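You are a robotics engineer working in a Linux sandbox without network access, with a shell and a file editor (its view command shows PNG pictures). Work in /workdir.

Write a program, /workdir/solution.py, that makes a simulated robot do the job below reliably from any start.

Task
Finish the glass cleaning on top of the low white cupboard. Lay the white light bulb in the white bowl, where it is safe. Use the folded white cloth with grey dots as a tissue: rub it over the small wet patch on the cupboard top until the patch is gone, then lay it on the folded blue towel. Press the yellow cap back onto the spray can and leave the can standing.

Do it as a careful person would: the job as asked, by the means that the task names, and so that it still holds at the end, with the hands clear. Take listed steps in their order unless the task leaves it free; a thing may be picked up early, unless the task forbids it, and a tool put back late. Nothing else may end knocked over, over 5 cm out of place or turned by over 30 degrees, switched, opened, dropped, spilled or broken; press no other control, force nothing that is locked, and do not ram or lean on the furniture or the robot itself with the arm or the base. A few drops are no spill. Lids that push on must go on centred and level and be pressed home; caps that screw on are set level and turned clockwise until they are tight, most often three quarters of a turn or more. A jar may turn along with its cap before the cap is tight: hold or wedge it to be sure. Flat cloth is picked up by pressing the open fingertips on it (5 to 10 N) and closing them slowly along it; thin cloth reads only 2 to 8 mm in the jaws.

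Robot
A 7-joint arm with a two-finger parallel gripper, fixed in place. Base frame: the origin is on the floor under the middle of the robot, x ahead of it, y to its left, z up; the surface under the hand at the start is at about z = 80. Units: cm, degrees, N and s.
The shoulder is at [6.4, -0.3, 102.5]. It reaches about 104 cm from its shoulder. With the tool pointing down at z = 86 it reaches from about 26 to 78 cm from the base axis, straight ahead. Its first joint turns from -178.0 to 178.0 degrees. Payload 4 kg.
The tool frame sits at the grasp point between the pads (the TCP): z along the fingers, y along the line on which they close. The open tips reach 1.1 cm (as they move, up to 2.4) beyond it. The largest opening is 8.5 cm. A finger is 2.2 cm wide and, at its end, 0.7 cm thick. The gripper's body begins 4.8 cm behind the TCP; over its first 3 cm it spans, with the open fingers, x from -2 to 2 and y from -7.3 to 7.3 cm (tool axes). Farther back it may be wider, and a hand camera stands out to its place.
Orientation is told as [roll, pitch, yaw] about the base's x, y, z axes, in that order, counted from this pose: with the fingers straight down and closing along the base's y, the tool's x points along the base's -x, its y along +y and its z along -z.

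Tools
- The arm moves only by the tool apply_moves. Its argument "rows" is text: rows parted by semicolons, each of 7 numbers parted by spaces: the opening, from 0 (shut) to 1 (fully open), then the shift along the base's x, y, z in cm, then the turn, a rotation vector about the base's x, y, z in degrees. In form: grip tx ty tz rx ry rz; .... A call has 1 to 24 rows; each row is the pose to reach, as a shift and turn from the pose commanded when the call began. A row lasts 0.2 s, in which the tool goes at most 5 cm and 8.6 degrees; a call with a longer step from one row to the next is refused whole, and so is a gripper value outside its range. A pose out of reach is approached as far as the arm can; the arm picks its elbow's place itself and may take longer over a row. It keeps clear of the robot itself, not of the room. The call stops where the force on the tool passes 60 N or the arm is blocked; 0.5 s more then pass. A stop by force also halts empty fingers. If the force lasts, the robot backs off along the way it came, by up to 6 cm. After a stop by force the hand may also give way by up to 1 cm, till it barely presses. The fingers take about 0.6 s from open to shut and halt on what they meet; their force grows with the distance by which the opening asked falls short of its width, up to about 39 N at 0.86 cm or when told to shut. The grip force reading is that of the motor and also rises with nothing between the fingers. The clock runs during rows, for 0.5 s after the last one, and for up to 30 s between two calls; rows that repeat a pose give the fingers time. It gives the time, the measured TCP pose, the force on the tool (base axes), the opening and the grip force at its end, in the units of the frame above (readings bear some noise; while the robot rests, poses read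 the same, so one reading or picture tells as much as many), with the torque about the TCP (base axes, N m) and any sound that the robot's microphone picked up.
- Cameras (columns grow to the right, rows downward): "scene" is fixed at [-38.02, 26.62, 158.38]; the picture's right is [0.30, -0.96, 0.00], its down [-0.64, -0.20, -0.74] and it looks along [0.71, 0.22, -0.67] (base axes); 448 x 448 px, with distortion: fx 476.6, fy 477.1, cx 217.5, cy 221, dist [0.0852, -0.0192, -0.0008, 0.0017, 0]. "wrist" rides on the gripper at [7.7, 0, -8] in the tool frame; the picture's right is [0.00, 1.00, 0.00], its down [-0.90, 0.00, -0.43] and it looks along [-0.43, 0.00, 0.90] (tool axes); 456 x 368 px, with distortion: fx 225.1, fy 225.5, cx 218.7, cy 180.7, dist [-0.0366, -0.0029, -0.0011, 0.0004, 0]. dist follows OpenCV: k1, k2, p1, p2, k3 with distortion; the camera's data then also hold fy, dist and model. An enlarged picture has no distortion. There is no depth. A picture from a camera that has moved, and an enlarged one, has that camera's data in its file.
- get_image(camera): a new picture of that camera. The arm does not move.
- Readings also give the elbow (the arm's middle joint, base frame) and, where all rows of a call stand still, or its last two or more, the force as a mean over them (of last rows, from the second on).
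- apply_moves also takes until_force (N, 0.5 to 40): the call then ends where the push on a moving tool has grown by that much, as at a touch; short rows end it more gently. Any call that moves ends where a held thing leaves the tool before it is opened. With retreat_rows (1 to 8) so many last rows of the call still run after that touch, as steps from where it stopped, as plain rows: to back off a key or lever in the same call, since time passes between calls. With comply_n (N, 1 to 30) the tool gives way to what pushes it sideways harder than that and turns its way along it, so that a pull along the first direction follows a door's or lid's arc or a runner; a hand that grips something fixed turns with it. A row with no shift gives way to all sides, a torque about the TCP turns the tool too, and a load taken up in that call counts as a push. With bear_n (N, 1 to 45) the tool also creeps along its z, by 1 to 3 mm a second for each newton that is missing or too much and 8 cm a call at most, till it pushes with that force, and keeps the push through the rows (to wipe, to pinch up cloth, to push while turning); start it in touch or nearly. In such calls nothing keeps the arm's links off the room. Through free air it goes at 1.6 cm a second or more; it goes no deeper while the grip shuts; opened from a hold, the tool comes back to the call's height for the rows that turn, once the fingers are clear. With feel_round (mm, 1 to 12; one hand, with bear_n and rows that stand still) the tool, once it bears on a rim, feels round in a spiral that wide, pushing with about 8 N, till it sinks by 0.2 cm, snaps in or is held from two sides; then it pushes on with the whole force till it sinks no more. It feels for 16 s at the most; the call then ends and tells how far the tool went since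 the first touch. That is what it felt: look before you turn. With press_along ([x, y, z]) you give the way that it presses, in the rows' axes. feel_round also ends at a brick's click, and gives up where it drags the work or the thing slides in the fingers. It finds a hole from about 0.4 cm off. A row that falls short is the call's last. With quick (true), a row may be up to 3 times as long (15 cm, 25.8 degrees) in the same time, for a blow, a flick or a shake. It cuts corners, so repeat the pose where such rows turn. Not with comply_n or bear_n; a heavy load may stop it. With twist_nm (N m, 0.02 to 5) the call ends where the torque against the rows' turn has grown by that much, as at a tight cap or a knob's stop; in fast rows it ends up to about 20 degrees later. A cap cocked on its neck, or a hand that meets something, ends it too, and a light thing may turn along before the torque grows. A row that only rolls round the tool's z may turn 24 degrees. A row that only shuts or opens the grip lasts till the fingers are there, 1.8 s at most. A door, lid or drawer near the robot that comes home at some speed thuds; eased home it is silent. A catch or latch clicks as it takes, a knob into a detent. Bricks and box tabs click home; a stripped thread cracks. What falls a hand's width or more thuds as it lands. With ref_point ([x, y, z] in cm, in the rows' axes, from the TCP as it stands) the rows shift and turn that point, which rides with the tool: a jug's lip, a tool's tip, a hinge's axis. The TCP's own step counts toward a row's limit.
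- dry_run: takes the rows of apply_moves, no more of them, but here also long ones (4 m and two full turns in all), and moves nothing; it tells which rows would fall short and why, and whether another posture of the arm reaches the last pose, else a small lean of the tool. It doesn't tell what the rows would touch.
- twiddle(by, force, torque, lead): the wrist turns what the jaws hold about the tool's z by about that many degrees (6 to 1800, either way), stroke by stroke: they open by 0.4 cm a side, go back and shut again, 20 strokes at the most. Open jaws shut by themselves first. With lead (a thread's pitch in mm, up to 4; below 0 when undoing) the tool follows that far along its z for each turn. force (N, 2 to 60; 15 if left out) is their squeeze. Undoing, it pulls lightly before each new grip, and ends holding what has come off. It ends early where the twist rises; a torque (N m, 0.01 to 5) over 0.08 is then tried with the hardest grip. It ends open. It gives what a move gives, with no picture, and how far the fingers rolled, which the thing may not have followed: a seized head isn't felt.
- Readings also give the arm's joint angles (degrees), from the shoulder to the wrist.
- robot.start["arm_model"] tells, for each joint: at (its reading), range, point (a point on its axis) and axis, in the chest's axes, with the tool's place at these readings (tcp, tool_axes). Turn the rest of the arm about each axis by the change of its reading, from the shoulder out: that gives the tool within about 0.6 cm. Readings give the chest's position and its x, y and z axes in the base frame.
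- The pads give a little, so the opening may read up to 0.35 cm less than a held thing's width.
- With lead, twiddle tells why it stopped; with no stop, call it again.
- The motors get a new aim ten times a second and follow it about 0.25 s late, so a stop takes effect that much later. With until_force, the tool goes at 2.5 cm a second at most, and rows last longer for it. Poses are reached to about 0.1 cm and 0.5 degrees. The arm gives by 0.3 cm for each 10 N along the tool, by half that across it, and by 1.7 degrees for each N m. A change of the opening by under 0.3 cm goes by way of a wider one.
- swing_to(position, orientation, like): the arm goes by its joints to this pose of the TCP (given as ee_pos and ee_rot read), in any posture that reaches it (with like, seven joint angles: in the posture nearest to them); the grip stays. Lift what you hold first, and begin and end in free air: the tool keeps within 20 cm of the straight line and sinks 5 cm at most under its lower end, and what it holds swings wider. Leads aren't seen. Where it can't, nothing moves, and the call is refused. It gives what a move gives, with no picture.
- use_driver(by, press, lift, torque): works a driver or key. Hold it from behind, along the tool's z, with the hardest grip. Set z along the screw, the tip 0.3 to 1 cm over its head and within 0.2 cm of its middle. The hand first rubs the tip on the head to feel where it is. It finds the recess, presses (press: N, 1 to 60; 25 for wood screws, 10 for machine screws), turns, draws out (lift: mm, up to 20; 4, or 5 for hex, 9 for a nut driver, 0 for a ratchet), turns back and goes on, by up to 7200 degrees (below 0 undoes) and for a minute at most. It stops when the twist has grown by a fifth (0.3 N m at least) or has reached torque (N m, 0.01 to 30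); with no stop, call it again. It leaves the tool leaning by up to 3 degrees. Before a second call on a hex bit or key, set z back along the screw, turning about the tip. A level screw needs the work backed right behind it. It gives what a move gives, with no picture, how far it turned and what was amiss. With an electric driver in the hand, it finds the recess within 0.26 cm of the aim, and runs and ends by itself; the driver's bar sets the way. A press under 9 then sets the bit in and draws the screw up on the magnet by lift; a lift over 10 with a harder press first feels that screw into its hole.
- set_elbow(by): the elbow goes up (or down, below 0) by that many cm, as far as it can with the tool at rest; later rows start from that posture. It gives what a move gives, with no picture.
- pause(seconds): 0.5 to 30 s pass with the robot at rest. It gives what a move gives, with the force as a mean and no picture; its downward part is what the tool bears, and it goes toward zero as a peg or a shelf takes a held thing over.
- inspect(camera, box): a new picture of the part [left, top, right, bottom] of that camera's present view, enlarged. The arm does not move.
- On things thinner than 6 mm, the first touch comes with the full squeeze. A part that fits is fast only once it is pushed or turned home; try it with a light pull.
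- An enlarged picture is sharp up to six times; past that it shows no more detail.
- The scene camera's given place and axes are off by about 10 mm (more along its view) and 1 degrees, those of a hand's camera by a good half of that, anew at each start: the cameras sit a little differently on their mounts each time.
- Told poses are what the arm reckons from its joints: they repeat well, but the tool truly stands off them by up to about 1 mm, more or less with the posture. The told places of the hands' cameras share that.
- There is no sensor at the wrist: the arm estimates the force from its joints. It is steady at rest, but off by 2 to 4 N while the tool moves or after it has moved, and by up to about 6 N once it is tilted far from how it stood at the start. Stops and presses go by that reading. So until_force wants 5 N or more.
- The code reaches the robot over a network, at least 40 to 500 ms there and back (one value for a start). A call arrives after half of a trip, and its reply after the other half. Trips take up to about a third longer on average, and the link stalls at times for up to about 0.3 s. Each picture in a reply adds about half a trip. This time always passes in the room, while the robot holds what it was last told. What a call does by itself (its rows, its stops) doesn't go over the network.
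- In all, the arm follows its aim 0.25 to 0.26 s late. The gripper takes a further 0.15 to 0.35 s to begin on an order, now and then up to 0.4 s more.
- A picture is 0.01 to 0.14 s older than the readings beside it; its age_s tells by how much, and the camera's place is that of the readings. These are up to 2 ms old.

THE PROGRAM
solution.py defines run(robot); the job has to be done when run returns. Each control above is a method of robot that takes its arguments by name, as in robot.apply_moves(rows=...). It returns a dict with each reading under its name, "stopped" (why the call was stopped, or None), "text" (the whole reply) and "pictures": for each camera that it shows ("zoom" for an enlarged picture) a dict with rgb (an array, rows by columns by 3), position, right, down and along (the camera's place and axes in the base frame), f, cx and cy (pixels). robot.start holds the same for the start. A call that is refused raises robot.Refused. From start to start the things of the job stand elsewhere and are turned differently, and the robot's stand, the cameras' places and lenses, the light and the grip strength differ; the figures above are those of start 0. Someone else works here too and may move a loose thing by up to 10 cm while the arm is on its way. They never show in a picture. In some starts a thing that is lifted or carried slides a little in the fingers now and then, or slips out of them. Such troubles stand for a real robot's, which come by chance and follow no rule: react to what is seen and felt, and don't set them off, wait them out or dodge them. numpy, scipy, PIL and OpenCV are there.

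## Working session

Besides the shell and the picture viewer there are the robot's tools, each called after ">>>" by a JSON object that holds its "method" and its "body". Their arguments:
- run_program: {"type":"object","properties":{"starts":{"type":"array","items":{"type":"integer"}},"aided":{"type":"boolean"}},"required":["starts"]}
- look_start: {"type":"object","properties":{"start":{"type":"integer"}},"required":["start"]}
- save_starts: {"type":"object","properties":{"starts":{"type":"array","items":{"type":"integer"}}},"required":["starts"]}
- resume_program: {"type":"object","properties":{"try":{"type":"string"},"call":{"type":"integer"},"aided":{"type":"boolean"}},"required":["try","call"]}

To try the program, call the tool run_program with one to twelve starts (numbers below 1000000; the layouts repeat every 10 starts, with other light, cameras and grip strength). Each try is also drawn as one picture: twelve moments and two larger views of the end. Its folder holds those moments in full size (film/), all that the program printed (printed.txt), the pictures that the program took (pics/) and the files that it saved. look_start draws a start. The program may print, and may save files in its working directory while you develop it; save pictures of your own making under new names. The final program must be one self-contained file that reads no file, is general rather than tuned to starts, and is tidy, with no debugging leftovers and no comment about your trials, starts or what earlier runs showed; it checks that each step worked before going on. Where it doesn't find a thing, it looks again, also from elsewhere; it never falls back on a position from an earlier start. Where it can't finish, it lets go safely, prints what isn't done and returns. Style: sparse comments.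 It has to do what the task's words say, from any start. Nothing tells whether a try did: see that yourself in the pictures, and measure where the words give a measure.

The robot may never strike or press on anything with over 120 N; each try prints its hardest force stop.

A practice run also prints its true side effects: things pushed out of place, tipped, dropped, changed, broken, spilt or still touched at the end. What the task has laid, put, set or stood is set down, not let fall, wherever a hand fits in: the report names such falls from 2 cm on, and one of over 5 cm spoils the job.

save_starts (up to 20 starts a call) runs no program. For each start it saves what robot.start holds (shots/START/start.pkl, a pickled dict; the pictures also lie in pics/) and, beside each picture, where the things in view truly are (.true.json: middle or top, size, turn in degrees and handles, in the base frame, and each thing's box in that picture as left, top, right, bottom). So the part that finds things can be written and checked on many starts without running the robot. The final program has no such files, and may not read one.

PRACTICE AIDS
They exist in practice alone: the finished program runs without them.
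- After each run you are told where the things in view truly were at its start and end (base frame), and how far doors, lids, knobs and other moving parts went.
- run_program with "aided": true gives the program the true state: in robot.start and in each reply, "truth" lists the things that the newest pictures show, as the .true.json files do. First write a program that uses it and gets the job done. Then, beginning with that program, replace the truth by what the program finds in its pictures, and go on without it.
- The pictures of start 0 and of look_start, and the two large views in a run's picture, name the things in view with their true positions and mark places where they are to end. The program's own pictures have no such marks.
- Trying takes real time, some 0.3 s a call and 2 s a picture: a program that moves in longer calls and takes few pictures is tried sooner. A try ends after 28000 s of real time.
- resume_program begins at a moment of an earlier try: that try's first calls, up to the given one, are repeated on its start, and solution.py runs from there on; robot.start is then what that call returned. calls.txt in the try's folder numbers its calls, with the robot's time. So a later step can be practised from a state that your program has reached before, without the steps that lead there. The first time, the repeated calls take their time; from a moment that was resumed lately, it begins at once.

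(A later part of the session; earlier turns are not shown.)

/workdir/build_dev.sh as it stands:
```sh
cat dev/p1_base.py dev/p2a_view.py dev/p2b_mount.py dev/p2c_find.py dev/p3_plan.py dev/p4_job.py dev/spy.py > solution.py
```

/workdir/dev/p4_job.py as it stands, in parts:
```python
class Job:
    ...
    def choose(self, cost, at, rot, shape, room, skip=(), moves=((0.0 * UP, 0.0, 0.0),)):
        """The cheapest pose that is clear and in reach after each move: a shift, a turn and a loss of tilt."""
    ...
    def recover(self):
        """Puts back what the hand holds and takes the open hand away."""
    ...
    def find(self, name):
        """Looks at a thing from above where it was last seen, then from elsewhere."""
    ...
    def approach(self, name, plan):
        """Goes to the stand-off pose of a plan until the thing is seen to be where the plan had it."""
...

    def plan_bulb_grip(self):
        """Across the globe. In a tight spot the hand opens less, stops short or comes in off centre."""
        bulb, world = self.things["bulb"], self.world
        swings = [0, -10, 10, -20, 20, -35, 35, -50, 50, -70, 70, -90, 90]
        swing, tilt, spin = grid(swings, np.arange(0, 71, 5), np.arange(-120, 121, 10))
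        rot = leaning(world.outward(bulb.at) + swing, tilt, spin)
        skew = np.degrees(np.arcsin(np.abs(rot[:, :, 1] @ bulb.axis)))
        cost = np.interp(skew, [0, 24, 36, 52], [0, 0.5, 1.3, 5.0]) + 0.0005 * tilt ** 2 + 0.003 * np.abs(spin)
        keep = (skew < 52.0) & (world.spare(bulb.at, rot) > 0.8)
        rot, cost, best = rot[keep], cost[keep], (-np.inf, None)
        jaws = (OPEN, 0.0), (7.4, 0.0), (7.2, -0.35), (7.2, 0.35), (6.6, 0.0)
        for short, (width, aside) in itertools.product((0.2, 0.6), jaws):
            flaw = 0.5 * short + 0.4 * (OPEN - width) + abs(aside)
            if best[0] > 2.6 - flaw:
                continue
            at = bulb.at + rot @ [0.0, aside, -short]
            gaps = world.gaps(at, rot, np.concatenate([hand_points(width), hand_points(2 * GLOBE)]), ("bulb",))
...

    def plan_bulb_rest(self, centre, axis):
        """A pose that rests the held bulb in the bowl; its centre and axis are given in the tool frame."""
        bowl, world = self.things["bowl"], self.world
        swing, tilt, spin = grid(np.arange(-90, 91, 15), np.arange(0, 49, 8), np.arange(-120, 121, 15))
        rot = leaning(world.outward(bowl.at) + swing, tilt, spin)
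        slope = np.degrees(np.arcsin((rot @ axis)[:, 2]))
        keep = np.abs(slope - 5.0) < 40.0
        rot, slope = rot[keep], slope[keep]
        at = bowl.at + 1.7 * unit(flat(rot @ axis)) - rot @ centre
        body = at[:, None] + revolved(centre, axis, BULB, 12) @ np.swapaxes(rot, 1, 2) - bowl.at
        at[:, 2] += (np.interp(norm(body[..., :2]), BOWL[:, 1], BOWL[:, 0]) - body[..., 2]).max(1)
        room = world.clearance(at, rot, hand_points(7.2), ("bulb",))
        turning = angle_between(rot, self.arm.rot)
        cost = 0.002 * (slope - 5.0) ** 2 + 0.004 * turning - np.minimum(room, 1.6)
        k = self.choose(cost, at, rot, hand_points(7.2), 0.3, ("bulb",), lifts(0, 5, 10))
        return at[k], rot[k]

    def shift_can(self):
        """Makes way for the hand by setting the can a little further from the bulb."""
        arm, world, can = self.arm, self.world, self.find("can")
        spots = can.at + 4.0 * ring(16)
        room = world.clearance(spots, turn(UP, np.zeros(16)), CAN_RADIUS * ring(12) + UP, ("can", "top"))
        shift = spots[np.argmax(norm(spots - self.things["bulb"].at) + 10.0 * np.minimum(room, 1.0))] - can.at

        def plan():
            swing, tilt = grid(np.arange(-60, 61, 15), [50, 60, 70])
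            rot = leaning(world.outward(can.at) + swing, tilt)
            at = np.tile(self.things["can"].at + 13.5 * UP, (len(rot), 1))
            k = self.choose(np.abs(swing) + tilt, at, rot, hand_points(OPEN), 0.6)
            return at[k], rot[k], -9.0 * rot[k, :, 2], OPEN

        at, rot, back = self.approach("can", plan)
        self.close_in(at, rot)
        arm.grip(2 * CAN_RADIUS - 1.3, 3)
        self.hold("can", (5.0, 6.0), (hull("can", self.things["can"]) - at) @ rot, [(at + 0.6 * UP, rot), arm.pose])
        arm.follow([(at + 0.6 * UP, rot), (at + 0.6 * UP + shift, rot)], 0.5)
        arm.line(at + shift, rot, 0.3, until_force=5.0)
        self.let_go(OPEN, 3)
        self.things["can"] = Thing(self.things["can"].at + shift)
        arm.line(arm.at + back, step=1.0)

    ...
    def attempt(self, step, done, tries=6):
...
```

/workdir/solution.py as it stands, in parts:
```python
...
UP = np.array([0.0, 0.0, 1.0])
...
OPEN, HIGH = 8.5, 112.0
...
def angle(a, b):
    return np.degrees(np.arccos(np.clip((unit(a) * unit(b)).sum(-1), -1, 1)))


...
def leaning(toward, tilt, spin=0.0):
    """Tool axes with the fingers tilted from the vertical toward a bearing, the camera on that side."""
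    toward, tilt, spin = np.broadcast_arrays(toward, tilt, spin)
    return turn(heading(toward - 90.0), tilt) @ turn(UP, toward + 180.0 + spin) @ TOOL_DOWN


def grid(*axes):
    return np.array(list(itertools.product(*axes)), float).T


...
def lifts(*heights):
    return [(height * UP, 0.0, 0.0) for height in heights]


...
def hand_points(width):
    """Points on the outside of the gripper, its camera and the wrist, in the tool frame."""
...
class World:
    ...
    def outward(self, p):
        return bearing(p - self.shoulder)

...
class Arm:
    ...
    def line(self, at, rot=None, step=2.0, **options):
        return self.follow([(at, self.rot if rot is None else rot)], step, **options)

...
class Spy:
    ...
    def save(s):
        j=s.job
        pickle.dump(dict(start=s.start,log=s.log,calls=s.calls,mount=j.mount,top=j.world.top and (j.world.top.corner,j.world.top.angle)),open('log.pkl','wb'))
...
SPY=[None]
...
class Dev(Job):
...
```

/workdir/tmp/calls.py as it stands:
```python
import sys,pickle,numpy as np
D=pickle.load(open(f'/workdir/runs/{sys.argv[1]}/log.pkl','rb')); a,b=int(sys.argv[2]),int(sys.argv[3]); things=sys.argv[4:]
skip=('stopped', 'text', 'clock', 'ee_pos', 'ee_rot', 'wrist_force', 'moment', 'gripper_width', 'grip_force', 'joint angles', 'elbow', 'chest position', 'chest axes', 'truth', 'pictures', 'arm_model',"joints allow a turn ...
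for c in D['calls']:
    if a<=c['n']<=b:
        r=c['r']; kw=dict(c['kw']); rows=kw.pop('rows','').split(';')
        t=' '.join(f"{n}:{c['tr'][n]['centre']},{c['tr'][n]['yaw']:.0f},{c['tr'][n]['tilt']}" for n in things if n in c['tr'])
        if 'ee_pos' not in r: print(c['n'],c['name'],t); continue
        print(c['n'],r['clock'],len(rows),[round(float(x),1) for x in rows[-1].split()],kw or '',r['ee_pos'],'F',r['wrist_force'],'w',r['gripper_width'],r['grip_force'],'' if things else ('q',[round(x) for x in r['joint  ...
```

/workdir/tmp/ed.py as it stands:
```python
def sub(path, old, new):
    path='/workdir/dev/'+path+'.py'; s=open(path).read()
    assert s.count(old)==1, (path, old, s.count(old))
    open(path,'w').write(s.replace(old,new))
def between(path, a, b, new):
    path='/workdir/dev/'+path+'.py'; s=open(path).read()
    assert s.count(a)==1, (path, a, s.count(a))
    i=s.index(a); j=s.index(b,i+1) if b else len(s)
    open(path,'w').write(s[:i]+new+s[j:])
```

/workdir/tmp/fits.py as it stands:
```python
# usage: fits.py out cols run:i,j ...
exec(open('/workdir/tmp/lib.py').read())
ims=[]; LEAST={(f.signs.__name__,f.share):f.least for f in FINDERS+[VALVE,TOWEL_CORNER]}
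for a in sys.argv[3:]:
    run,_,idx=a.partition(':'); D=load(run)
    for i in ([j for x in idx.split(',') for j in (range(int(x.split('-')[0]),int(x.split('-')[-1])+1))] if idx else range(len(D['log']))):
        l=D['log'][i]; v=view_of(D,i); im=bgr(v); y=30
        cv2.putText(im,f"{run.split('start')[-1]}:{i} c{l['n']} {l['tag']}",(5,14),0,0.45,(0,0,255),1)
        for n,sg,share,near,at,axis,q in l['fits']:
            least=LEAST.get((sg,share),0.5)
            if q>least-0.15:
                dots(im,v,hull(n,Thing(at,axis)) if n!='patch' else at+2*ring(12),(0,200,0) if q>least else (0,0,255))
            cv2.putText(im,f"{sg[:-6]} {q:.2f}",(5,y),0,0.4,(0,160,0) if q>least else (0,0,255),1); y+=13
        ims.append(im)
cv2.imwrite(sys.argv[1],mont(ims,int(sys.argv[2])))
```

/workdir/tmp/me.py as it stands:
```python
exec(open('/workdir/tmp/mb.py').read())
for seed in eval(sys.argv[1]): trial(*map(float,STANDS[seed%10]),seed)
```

```bash
cd /workdir && export OMP_NUM_THREADS=1 && cat > tmp/e1.py <<'EOF'
import sys,re; sys.path.insert(0,'/workdir/tmp')
from ed import *
between('p4_job','''            swing, tilt = grid(np.arange(-60, 61, 15), [50, 60, 70])''','''        at, rot, back = self.approach("can", plan)''','''            swing, tilt = grid(np.arange(-90, 91, 15), [40, 50])
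            rot = leaning(world.outward(can.at) + swing, tilt)
            at = np.tile(self.things["can"].at + 15.3 * UP, (len(rot), 1))
            k = self.choose(np.abs(swing) + tilt, at, rot, hand_points(OPEN), 1.0, ("can",), lifts(0, 12))
            return at[k], rot[k], 7.0 * UP - 4.0 * rot[k, :, 2], OPEN

''')
sub('p4_job','''        at, rot, back = self.approach("can", plan)
''','''        at, rot, back = self.approach("can", plan)
        arm.line(at + 0.6 * back, rot)
''')
EOF
python3 tmp/e1.py; (python3 tmp/me.py "[242,355]" > tmp/o1.txt 2>&1 &  python3 tmp/me.py "[469,471]" > tmp/o2.txt 2>&1; wait); cat tmp/o1.txt tmp/o2.txt
cat > dev/x_can.py <<'EOF'

# dev only: shifts the can, then takes the bulb with a skewed grip
import inspect,textwrap
SRC='''%s'''
class Skewy(Dev):
    exec(SRC)
    def run(self):
        self.attempt(self.find_top, lambda: self.things)
        self.find('bulb'); b=self.robot.tr['can']['centre']
        try: self.shift_can()
        except Failure as e: print('shift_can',e); self.recover()
        self.find('can'); print('can',b,'->',self.robot.tr['can'],'call',self.robot.n)
        self.attempt(self.stow_bulb,self.bulb_stowed,3)
    def hold(self,name,*a):
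        print('  hold',name,self.arm.width,'skew %%.0f'%%(90-angle(self.arm.rot[:,1],self.things[name].axis)),'tilt %%.0f'%%angle(self.arm.rot[:,2],-UP),'call',self.robot.n)
        return Dev.hold(self,name,*a)
def run(robot):
    SPY[0]=robot=Spy(robot); robot.job=job=Skewy(robot)
    try: job.run()
    finally: robot.save()
EOF
python3 - <<'EOF'
import textwrap
s=open('/workdir/dev/p4_job.py').read(); a=s.index('    def plan_bulb_grip'); b=s.index('    def plan_bulb_rest')
src=textwrap.dedent(s[a:b]).replace('(skew < 52.0)','(skew < 52.0) & (skew > 45.0)')
t=open('/workdir/dev/x_can.py').read()%src
open('/workdir/dev/x_can_built.py','w').write(t)
EOF
sh build_dev.sh; cat dev/x_can_built.py >> solution.py; python3 -c "import ast;ast.parse(open('solution.py').read())"
```

```text
-37.0 19.0 45.0 242 drags 6 spare -1.5 line/swing ok can shifted
-32.0 19.0 45.0 355 drags 6 spare -3.0 line/swing ok can shifted can shifted
-42.0 24.0 45.0 469 drags 4 spare -2.9 line/swing ok can shifted
-37.0 24.0 45.0 471 drags 7 spare -2.1 line/swing ok can shifted
```

>>> {"method": "run_program", "body": {"starts": [250,251,253,254,255,256,257,258], "aided": true}}

```text
start 250: the program ran to its end; ended at 103 s after 48 calls; force stops 0; side effects: none; picture: runs/029_start250/film.png
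truly, at the start (base frame, cm): light bulb middle [19.3, 75.5, 82.9], turned -150.0 degrees; serving bowl middle [52.5, 39.8, 84.0], turned -135.0 degrees; folded cleaning cloth middle [14.8, 46.1, 81.0], turned 112.0 degrees; folded hand towel middle [33.2, 29.0, 82.7], turned -135.0 degrees; furniture polish can middle [22.7, 64.7, 89.7], turned -100.0 degrees
truly, at the end (base frame, cm): light bulb middle [52.2, 39.9, 83.7], turned -131.0 degrees; serving bowl middle [52.5, 39.8, 84.0], turned -135.0 degrees; folded cleaning cloth middle [14.8, 46.1, 81.0], turned 112.0 degrees; folded hand towel middle [33.2, 29.0, 82.7], turned -135.0 degrees; furniture polish can middle [24.2, 61.1, 89.7], turned -100.0 degrees; lid middle [37.5, 54.5, 82.6], turned -135.0 degrees; right low cupboard door middle [26.1, 20.7, 64.0], turned to 0.0 degrees (shut 0.0, open 108.0)
truly, parts that move: left low cupboard door turns from 0 (shut) to 108 (open) degrees: 0 at the start, 0 to 0 on the way, 0 at the end; right low cupboard door turns from 0 (shut) to 108 (open) degrees: 0 at the start, 0 to 0 on the way, 0 at the end
find_top ok call 12 pic 6 t 19.6 cpu 13
   {'cap': [33.0, 36.0], 'can': [29.6, 53.4], 'bowl': [33.5, 14.8], 'bulb': [32.9, 64.0], 'cloth': [11.3, 45.7], 'towel': [11.9, 20.3], 'patch': [14.7, 65.3]}
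  hold can 5.7 skew 76 tilt 40 call 21
can [22.7, 64.7, 89.7] -> {'name': 'furniture polish can', 'centre': [24.2, 61.1, 89.7], 'size': [5.7, 5.7, 19.5], 'yaw': -100.0, 'tilt': 0, 'foot_top_z': [80.0, 99.5]} call 27
  not seen bulb pic 11 [0.51]
  not seen bulb pic 13 [0.48]
  hold bulb 6.53 skew -46 tilt 20 call 38
stow_bulb ok call 48 pic 16 t 102.5 cpu 11

start 251: the program ran to its end; ended at 99 s after 43 calls; force stops 0; side effects: none; picture: runs/029_start251/film.png
truly, at the start (base frame, cm): light bulb middle [17.7, 74.2, 82.9], turned 103.0 degrees; serving bowl middle [56.1, 43.4, 84.0], turned -135.0 degrees; folded cleaning cloth middle [22.0, 48.3, 81.0], turned 43.0 degrees; folded hand towel middle [36.8, 32.5, 82.7], turned -135.0 degrees; furniture polish can middle [30.3, 65.2, 89.7], turned 79.0 degrees
truly, at the end (base frame, cm): light bulb middle [56.8, 42.9, 83.9], turned 111.0 degrees; serving bowl middle [56.2, 43.2, 84.0], turned -134.0 degrees; folded cleaning cloth middle [22.0, 48.3, 81.0], turned 43.0 degrees; folded hand towel middle [36.8, 32.5, 82.7], turned -135.0 degrees; furniture polish can middle [33.2, 62.4, 89.7], turned 78.0 degrees; lid middle [41.0, 58.0, 82.6], turned -135.0 degrees; right low cupboard door middle [29.6, 24.2, 64.0], turned to 0.0 degrees (shut 0.0, open 108.0)
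truly, parts that move: left low cupboard door turns from 0 (shut) to 108 (open) degrees: 0 at the start, 0 to 0 on the way, 0 at the end; right low cupboard door turns from 0 (shut) to 108 (open) degrees: 0 at the start, 0 to 0 on the way, 0 at the end
find_top ok call 11 pic 5 t 18.7 cpu 10
   {'cap': [33.0, 36.4], 'can': [30.3, 48.8], 'bowl': [33.4, 15.1], 'bulb': [29.1, 66.0], 'cloth': [12.6, 42.7], 'towel': [12.7, 20.6], 'patch': [14.6, 66.1]}
  hold can 5.65 skew 70 tilt 40 call 20
can [30.3, 65.2, 89.7] -> {'name': 'furniture polish can', 'centre': [33.2, 62.4, 89.7], 'size': [5.7, 5.7, 19.5], 'yaw': 78.0, 'tilt': 0, 'foot_top_z': [80.0, 99.5]} call 26
  hold bulb 6.23 skew 47 tilt 20 call 33
stow_bulb ok call 43 pic 13 t 98.9 cpu 6

start 253: the program ran to its end; ended at 101 s after 42 calls; force stops 0; side effects: none; picture: runs/029_start253/film.png
truly, at the start (base frame, cm): light bulb middle [12.1, 77.4, 82.9], turned -47.0 degrees; serving bowl middle [52.5, 46.9, 84.0], turned -135.0 degrees; folded cleaning cloth middle [16.3, 54.5, 81.0], turned -135.0 degrees; folded hand towel middle [33.2, 36.1, 82.7], turned -135.0 degrees; furniture polish can middle [26.4, 64.5, 89.7], turned 141.0 degrees
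truly, at the end (base frame, cm): light bulb middle [53.7, 48.3, 84.1], turned -70.0 degrees; serving bowl middle [52.5, 47.0, 84.0], turned -135.0 degrees; folded cleaning cloth middle [16.3, 54.5, 81.0], turned -135.0 degrees; folded hand towel middle [33.2, 36.1, 82.7], turned -135.0 degrees; furniture polish can middle [29.4, 61.9, 89.7], turned 117.0 degrees; lid middle [37.5, 61.5, 82.6], turned -135.0 degrees; right low cupboard door middle [26.1, 27.7, 64.0], turned to 0.0 degrees (shut 0.0, open 108.0)
truly, parts that move: left low cupboard door turns from 0 (shut) to 108 (open) degrees: 0 at the start, 0 to 0 on the way, 0 at the end; right low cupboard door turns from 0 (shut) to 108 (open) degrees: 0 at the start, 0 to 0 on the way, 0 at the end
find_top ok call 10 pic 5 t 18.4 cpu 10
   {'cap': [32.7, 36.3], 'can': [26.9, 46.0], 'bowl': [32.9, 15.2], 'bulb': [26.0, 63.0], 'cloth': [12.9, 44.0], 'towel': [11.5, 21.1], 'patch': [14.5, 65.9]}
  hold can 5.67 skew 73 tilt 40 call 19
can [26.4, 64.5, 89.7] -> {'name': 'furniture polish can', 'centre': [29.3, 61.7, 89.7], 'size': [5.7, 5.7, 19.5], 'yaw': 142.0, 'tilt': 0, 'foot_top_z': [80.0, 99.5]} call 25
  hold bulb 5.77 skew 48 tilt 15 call 32
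stow_bulb ok call 42 pic 13 t 100.3 cpu 5

start 254: the program ran to its end; ended at 88 s after 42 calls; force stops 0; side effects: none; picture: runs/029_start254/film.png
truly, at the start (base frame, cm): light bulb middle [54.3, 56.9, 82.9], turned -180.0 degrees; serving bowl middle [65.3, -4.0, 84.0], turned 180.0 degrees; folded cleaning cloth middle [46.4, 24.9, 81.0], turned 11.0 degrees; folded hand towel middle [44.0, 2.0, 82.7], turned 180.0 degrees; furniture polish can middle [65.7, 25.4, 89.7], turned 102.0 degrees
truly, at the end (base frame, cm): light bulb middle [65.4, -3.6, 83.7], turned -173.0 degrees; serving bowl middle [65.4, -4.0, 84.0], turned 180.0 degrees; folded cleaning cloth middle [46.4, 24.9, 81.0], turned 11.0 degrees; folded hand towel middle [44.0, 2.0, 82.7], turned 180.0 degrees; furniture polish can middle [68.5, 22.5, 89.7], turned 102.0 degrees; lid middle [65.0, 17.0, 82.6], turned 180.0 degrees; right low cupboard door middle [33.1, 1.1, 64.0], turned to 0.0 degrees (shut 0.0, open 108.0)
truly, parts that move: left low cupboard door turns from 0 (shut) to 108 (open) degrees: 0 at the start, 0 to 0 on the way, 0 at the end; right low cupboard door turns from 0 (shut) to 108 (open) degrees: 0 at the start, 0 to 0 on the way, 0 at the end
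find_top ok call 10 pic 5 t 16.9 cpu 10
   {'cap': [32.9, 36.4], 'can': [33.5, 44.4], 'bowl': [33.2, 15.2], 'bulb': [19.9, 76.5], 'cloth': [13.6, 46.2], 'towel': [12.6, 20.8], 'patch': [14.7, 65.9]}
  hold can 5.68 skew 8 tilt 40 call 19
can [65.7, 25.4, 89.7] -> {'name': 'furniture polish can', 'centre': [68.5, 22.5, 89.7], 'size': [5.7, 5.7, 19.5], 'yaw': 102.0, 'tilt': 0, 'foot_top_z': [80.0, 99.5]} call 25
  hold bulb 6.36 skew -45 tilt 10 call 32
stow_bulb ok call 42 pic 13 t 87.9 cpu 5

start 255: the program ran to its end; ended at 99 s after 42 calls; force stops 0; side effects: none; picture: runs/029_start255/film.png
truly, at the start (base frame, cm): light bulb middle [16.0, 78.3, 82.9], turned 115.0 degrees; serving bowl middle [56.1, 43.4, 84.0], turned -135.0 degrees; folded cleaning cloth middle [21.1, 52.8, 81.0], turned -26.0 degrees; folded hand towel middle [36.8, 32.5, 82.7], turned -135.0 degrees; furniture polish can middle [27.6, 70.2, 89.7], turned -60.0 degrees; lid middle [41.0, 58.0, 82.6], turned -135.0 degrees
truly, at the end (base frame, cm): light bulb middle [55.6, 42.1, 83.9], turned 128.0 degrees; serving bowl middle [56.1, 43.2, 84.0], turned -136.0 degrees; folded cleaning cloth middle [21.1, 52.8, 81.0], turned -26.0 degrees; folded hand towel middle [36.8, 32.5, 82.7], turned -135.0 degrees; furniture polish can middle [30.6, 67.4, 89.7], turned -59.0 degrees; lid middle [41.0, 58.0, 82.6], turned -135.0 degrees; right low cupboard door middle [29.6, 24.2, 64.0], turned to 0.0 degrees (shut 0.0, open 108.0)
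truly, parts that move: left low cupboard door turns from 0 (shut) to 108 (open) degrees: 0 at the start, 0 to 0 on the way, 0 at the end; right low cupboard door turns from 0 (shut) to 108 (open) degrees: 0 at the start, 0 to 0 on the way, 0 at the end
find_top ok call 10 pic 5 t 19.0 cpu 11
   {'cap': [32.8, 36.5], 'can': [32.0, 54.5], 'bowl': [33.1, 15.3], 'bulb': [30.4, 70.5], 'cloth': [14.9, 46.7], 'towel': [12.5, 21.0], 'patch': [14.7, 66.3]}
  hold can 5.63 skew 73 tilt 40 call 19
can [27.6, 70.2, 89.7] -> {'name': 'furniture polish can', 'centre': [30.6, 67.4, 89.7], 'size': [5.7, 5.7, 19.5], 'yaw': -59.0, 'tilt': 0, 'foot_top_z': [80.0, 99.5]} call 25
  hold bulb 6.44 skew -50 tilt 25 call 32
stow_bulb ok call 42 pic 13 t 98.6 cpu 6

start 256: the program ran to its end; ended at 90 s after 42 calls; force stops 0; side effects: none; picture: runs/029_start256/film.png
truly, at the start (base frame, cm): light bulb middle [16.5, 78.2, 82.9], turned 61.0 degrees; serving bowl middle [56.1, 43.4, 84.0], turned -135.0 degrees; folded cleaning cloth middle [22.1, 52.3, 81.0], turned 96.0 degrees; folded hand towel middle [36.8, 32.5, 82.7], turned -135.0 degrees; furniture polish can middle [30.2, 72.3, 89.7], turned 78.0 degrees
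truly, at the end (base frame, cm): light bulb middle [56.4, 42.5, 83.9], turned 74.0 degrees; serving bowl middle [56.1, 43.0, 84.0], turned -134.0 degrees; folded cleaning cloth middle [22.1, 52.3, 81.0], turned 96.0 degrees; folded hand towel middle [36.8, 32.5, 82.7], turned -135.0 degrees; furniture polish can middle [33.9, 70.8, 89.7], turned 78.0 degrees; lid middle [41.0, 58.0, 82.6], turned -135.0 degrees; right low cupboard door middle [29.6, 24.2, 64.0], turned to 0.0 degrees (shut 0.0, open 108.0)
truly, parts that move: left low cupboard door turns from 0 (shut) to 108 (open) degrees: 0 at the start, 0 to 0 on the way, 0 at the end; right low cupboard door turns from 0 (shut) to 108 (open) degrees: 0 at the start, 0 to 0 on the way, 0 at the end
find_top ok call 10 pic 5 t 17.7 cpu 12
   {'cap': [32.9, 36.5], 'can': [35.3, 54.1], 'bowl': [33.3, 15.4], 'bulb': [32.2, 68.6], 'cloth': [15.7, 45.6], 'towel': [11.6, 20.8], 'patch': [14.8, 66.2]}
  hold can 5.65 skew 72 tilt 40 call 19
can [30.2, 72.3, 89.7] -> {'name': 'furniture polish can', 'centre': [33.9, 70.8, 89.7], 'size': [5.7, 5.7, 19.5], 'yaw': 78.0, 'tilt': 0, 'foot_top_z': [80.0, 99.5]} call 25
  hold bulb 6.36 skew 49 tilt 25 call 32
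stow_bulb ok call 42 pic 13 t 89.4 cpu 5

start 257: the program ran to its end; ended at 89 s after 42 calls; force stops 0; side effects: none; picture: runs/029_start257/film.png
truly, at the start (base frame, cm): light bulb middle [27.5, 79.6, 82.9], turned -57.0 degrees; serving bowl middle [56.1, 43.4, 84.0], turned -135.0 degrees; folded cleaning cloth middle [24.1, 51.8, 81.0], turned -63.0 degrees; folded hand towel middle [36.8, 32.5, 82.7], turned -135.0 degrees; furniture polish can middle [35.7, 67.3, 89.7], turned -48.0 degrees
truly, at the end (base frame, cm): light bulb middle [56.6, 43.8, 83.8], turned -67.0 degrees; serving bowl middle [56.0, 43.5, 84.0], turned -136.0 degrees; folded cleaning cloth middle [24.1, 51.8, 81.0], turned -63.0 degrees; folded hand towel middle [36.8, 32.5, 82.7], turned -135.0 degrees; furniture polish can middle [37.2, 63.5, 89.7], turned -48.0 degrees; lid middle [41.0, 58.0, 82.6], turned -135.0 degrees; right low cupboard door middle [29.6, 24.2, 64.0], turned to 0.0 degrees (shut 0.0, open 108.0)
truly, parts that move: left low cupboard door turns from 0 (shut) to 108 (open) degrees: 0 at the start, 0 to 0 on the way, 0 at the end; right low cupboard door turns from 0 (shut) to 108 (open) degrees: 0 at the start, 0 to 0 on the way, 0 at the end
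find_top ok call 10 pic 5 t 17.6 cpu 11
   {'cap': [32.9, 36.1], 'can': [35.7, 46.2], 'bowl': [33.1, 14.8], 'bulb': [38.3, 59.2], 'cloth': [18.5, 43.1], 'towel': [12.3, 20.2], 'patch': [14.6, 65.9]}
  hold can 5.64 skew 66 tilt 40 call 19
can [35.7, 67.3, 89.7] -> {'name': 'furniture polish can', 'centre': [37.2, 63.5, 89.7], 'size': [5.7, 5.7, 19.5], 'yaw': -48.0, 'tilt': 0, 'foot_top_z': [80.0, 99.5]} call 25
  hold bulb 6.44 skew 43 tilt 35 call 32
stow_bulb ok call 42 pic 13 t 88.3 cpu 5

start 258: the program ran to its end; ended at 89 s after 43 calls; force stops 0; side effects: none; picture: runs/029_start258/film.png
truly, at the start (base frame, cm): light bulb middle [27.6, 69.1, 82.9], turned 50.0 degrees; serving bowl middle [52.5, 39.8, 84.0], turned -135.0 degrees; folded cleaning cloth middle [13.7, 49.5, 81.0], turned -35.0 degrees; folded hand towel middle [33.2, 29.0, 82.7], turned -135.0 degrees; furniture polish can middle [28.9, 57.9, 89.7], turned -87.0 degrees
truly, at the end (base frame, cm): light bulb middle [52.3, 39.3, 83.8], turned 35.0 degrees; serving bowl middle [52.4, 39.8, 84.0], turned -135.0 degrees; folded cleaning cloth middle [13.7, 49.5, 81.0], turned -35.0 degrees; folded hand towel middle [33.2, 29.0, 82.7], turned -135.0 degrees; furniture polish can middle [30.6, 54.3, 89.7], turned -87.0 degrees; lid middle [37.5, 54.5, 82.6], turned -135.0 degrees; right low cupboard door middle [26.1, 20.7, 64.0], turned to 0.0 degrees (shut 0.0, open 108.0)
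truly, parts that move: left low cupboard door turns from 0 (shut) to 108 (open) degrees: 0 at the start, 0 to 0 on the way, 0 at the end; right low cupboard door turns from 0 (shut) to 108 (open) degrees: 0 at the start, 0 to 0 on the way, 0 at the end
find_top ok call 10 pic 5 t 17.3 cpu 10
   {'cap': [32.9, 36.4], 'can': [29.2, 44.6], 'bowl': [33.1, 15.2], 'bulb': [38.8, 53.7], 'cloth': [14.6, 50.4], 'towel': [11.5, 21.0], 'patch': [14.6, 66.4]}
  hold can 5.67 skew 54 tilt 40 call 19
can [28.9, 57.9, 89.7] -> {'name': 'furniture polish can', 'centre': [30.6, 54.3, 89.7], 'size': [5.7, 5.7, 19.5], 'yaw': -87.0, 'tilt': 0, 'foot_top_z': [80.0, 99.5]} call 25
  hold bulb 6.45 skew -48 tilt 30 call 33
stow_bulb ok call 43 pic 13 t 89.3 cpu 8
```

```bash
cd /workdir && export OMP_NUM_THREADS=1 && python3 tmp/calls.py 029_start253 25 42 can bulb | cut -c1-260; python3 tmp/fits.py tmp/a.png 3 029_start253:7-12
```

```text
25 get_image can:[29.3, 61.7, 89.7],142,0 bulb:[12.1, 77.4, 82.9],-47,0
26 61.9 8 [1.0, -13.4, 15.2, -11.6, 7.7, -1.6, 14.7]  [12.85, 68.82, 94.2] F [1.1, 0.8, -0.2] w 8.53 0.1    can:[29.3, 61.7, 89.7],142,0 bulb:[12.1, 77.4, 82.9],-47,0
27 get_image can:[29.3, 61.7, 89.7],142,0 bulb:[12.1, 77.4, 82.9],-47,0
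28 65.8 3 [1.0, 0.9, 4.4, -1.4, -12.7, 3.7, 0.6]  [13.86, 73.18, 92.77] F [0.5, 0.5, -0.4] w 8.48 0.1    can:[29.3, 61.7, 89.7],142,0 bulb:[12.1, 77.4, 82.9],-47,0
29 get_image can:[29.3, 61.7, 89.7],142,0 bulb:[12.1, 77.4, 82.9],-47,0
30 69.0 5 [1.0, -0.1, 1.5, -5.8, -0.2, -0.2, 0.3]  [13.74, 74.7, 87.02] F [0.5, 0.8, 0.6] w 8.48 0.0    can:[29.3, 61.7, 89.7],142,0 bulb:[12.1, 77.4, 82.9],-47,0
31 72.0 10 [1.0, -0.1, 1.0, -3.9, 0.2, -0.1, -0.1] {'until_force': 8.0} [13.63, 75.74, 83.09] F [0.6, 1.2, 0.6] w 8.48 0.0    can:[29.3, 61.7, 89.7],142,0 bulb:[12.1, 77.4, 82.9],-47,0
32 74.6 4 [0.6, 0.0, 0.0, 0.0, 0.0, 0.0, 0.0]  [13.63, 75.75, 83.16] F [1.1, 0.4, 2.3] w 5.77 36.0    can:[29.3, 61.7, 89.7],142,0 bulb:[13.3, 78.9, 82.9],-74,0
33 76.6 5 [0.6, 0.0, -0.3, 2.5, -0.2, 0.3, -0.2]  [13.63, 75.47, 85.48] F [0.5, 0.4, -1.1] w 5.77 36.1    can:[29.3, 61.7, 89.7],142,0 bulb:[13.3, 78.6, 85.2],-74,0
34 83.8 24 [0.6, 33.0, -31.4, 9.2, -1.2, -9.9, 4.0]  [46.59, 44.03, 94.71] F [0.1, 1.8, -0.2] w 5.77 35.9    can:[29.4, 61.9, 89.7],117,0 bulb:[46.2, 47.1, 94.3],-71,10
35 85.6 4 [0.6, 7.3, 1.4, -0.0, -0.1, -0.7, 0.3]  [53.85, 45.5, 94.69] F [0.7, 1.1, -0.6] w 5.77 36.0    can:[29.4, 61.9, 89.7],117,0 bulb:[53.4, 48.6, 94.2],-71,11
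36 get_image can:[29.4, 61.9, 89.7],117,0 bulb:[53.4, 48.6, 94.3],-71,11
37 89.2 5 [0.6, -0.2, 0.2, -5.5, 0.2, 0.3, 0.6]  [53.66, 45.73, 89.27] F [0.6, 0.8, 1.3] w 5.77 36.4    can:[29.4, 61.9, 89.7],117,0 bulb:[53.2, 48.8, 88.8],-70,10
38 93.1 17 [0.6, -0.0, -0.0, -4.8, 0.1, -0.3, -0.3] {'until_force': 5.0} [53.72, 45.71, 85.67] F [0.5, 1.2, -1.0] w 5.72 35.2  stopped in row 15: the force on the tool chan  can:[29.4, 61.9, 89.7],117,0 bulb:[53.2, 48.8, 85.5],-70,13
39 95.5 3 [0.8, 0.0, 0.0, 0.0, 0.0, 0.0, 0.0]  [53.72, 45.7, 85.63] F [-0.1, 0.1, 0.1] w 7.28 0.0    can:[29.4, 61.9, 89.7],117,0 bulb:[53.7, 48.3, 84.1],-70,15
40 97.7 6 [0.8, 0.0, 0.0, 9.0, 0.0, 0.0, 0.0]  [53.62, 45.69, 94.65] F [1.0, 0.8, -0.1] w 7.23 0.1    can:[29.4, 61.9, 89.7],117,0 bulb:[53.7, 48.3, 84.1],-70,15
41 100.3 8 [1.0, -4.9, -4.9, 2.0, 16.2, 2.0, -44.0]  [48.67, 40.82, 96.7] F [2.3, 0.7, 0.3] w 8.53 0.1    can:[29.4, 61.9, 89.7],117,0 bulb:[53.7, 48.3, 84.1],-70,15
42 get_image can:[29.4, 61.9, 89.7],117,0 bulb:[53.7, 48.3, 84.1],-70,15
```

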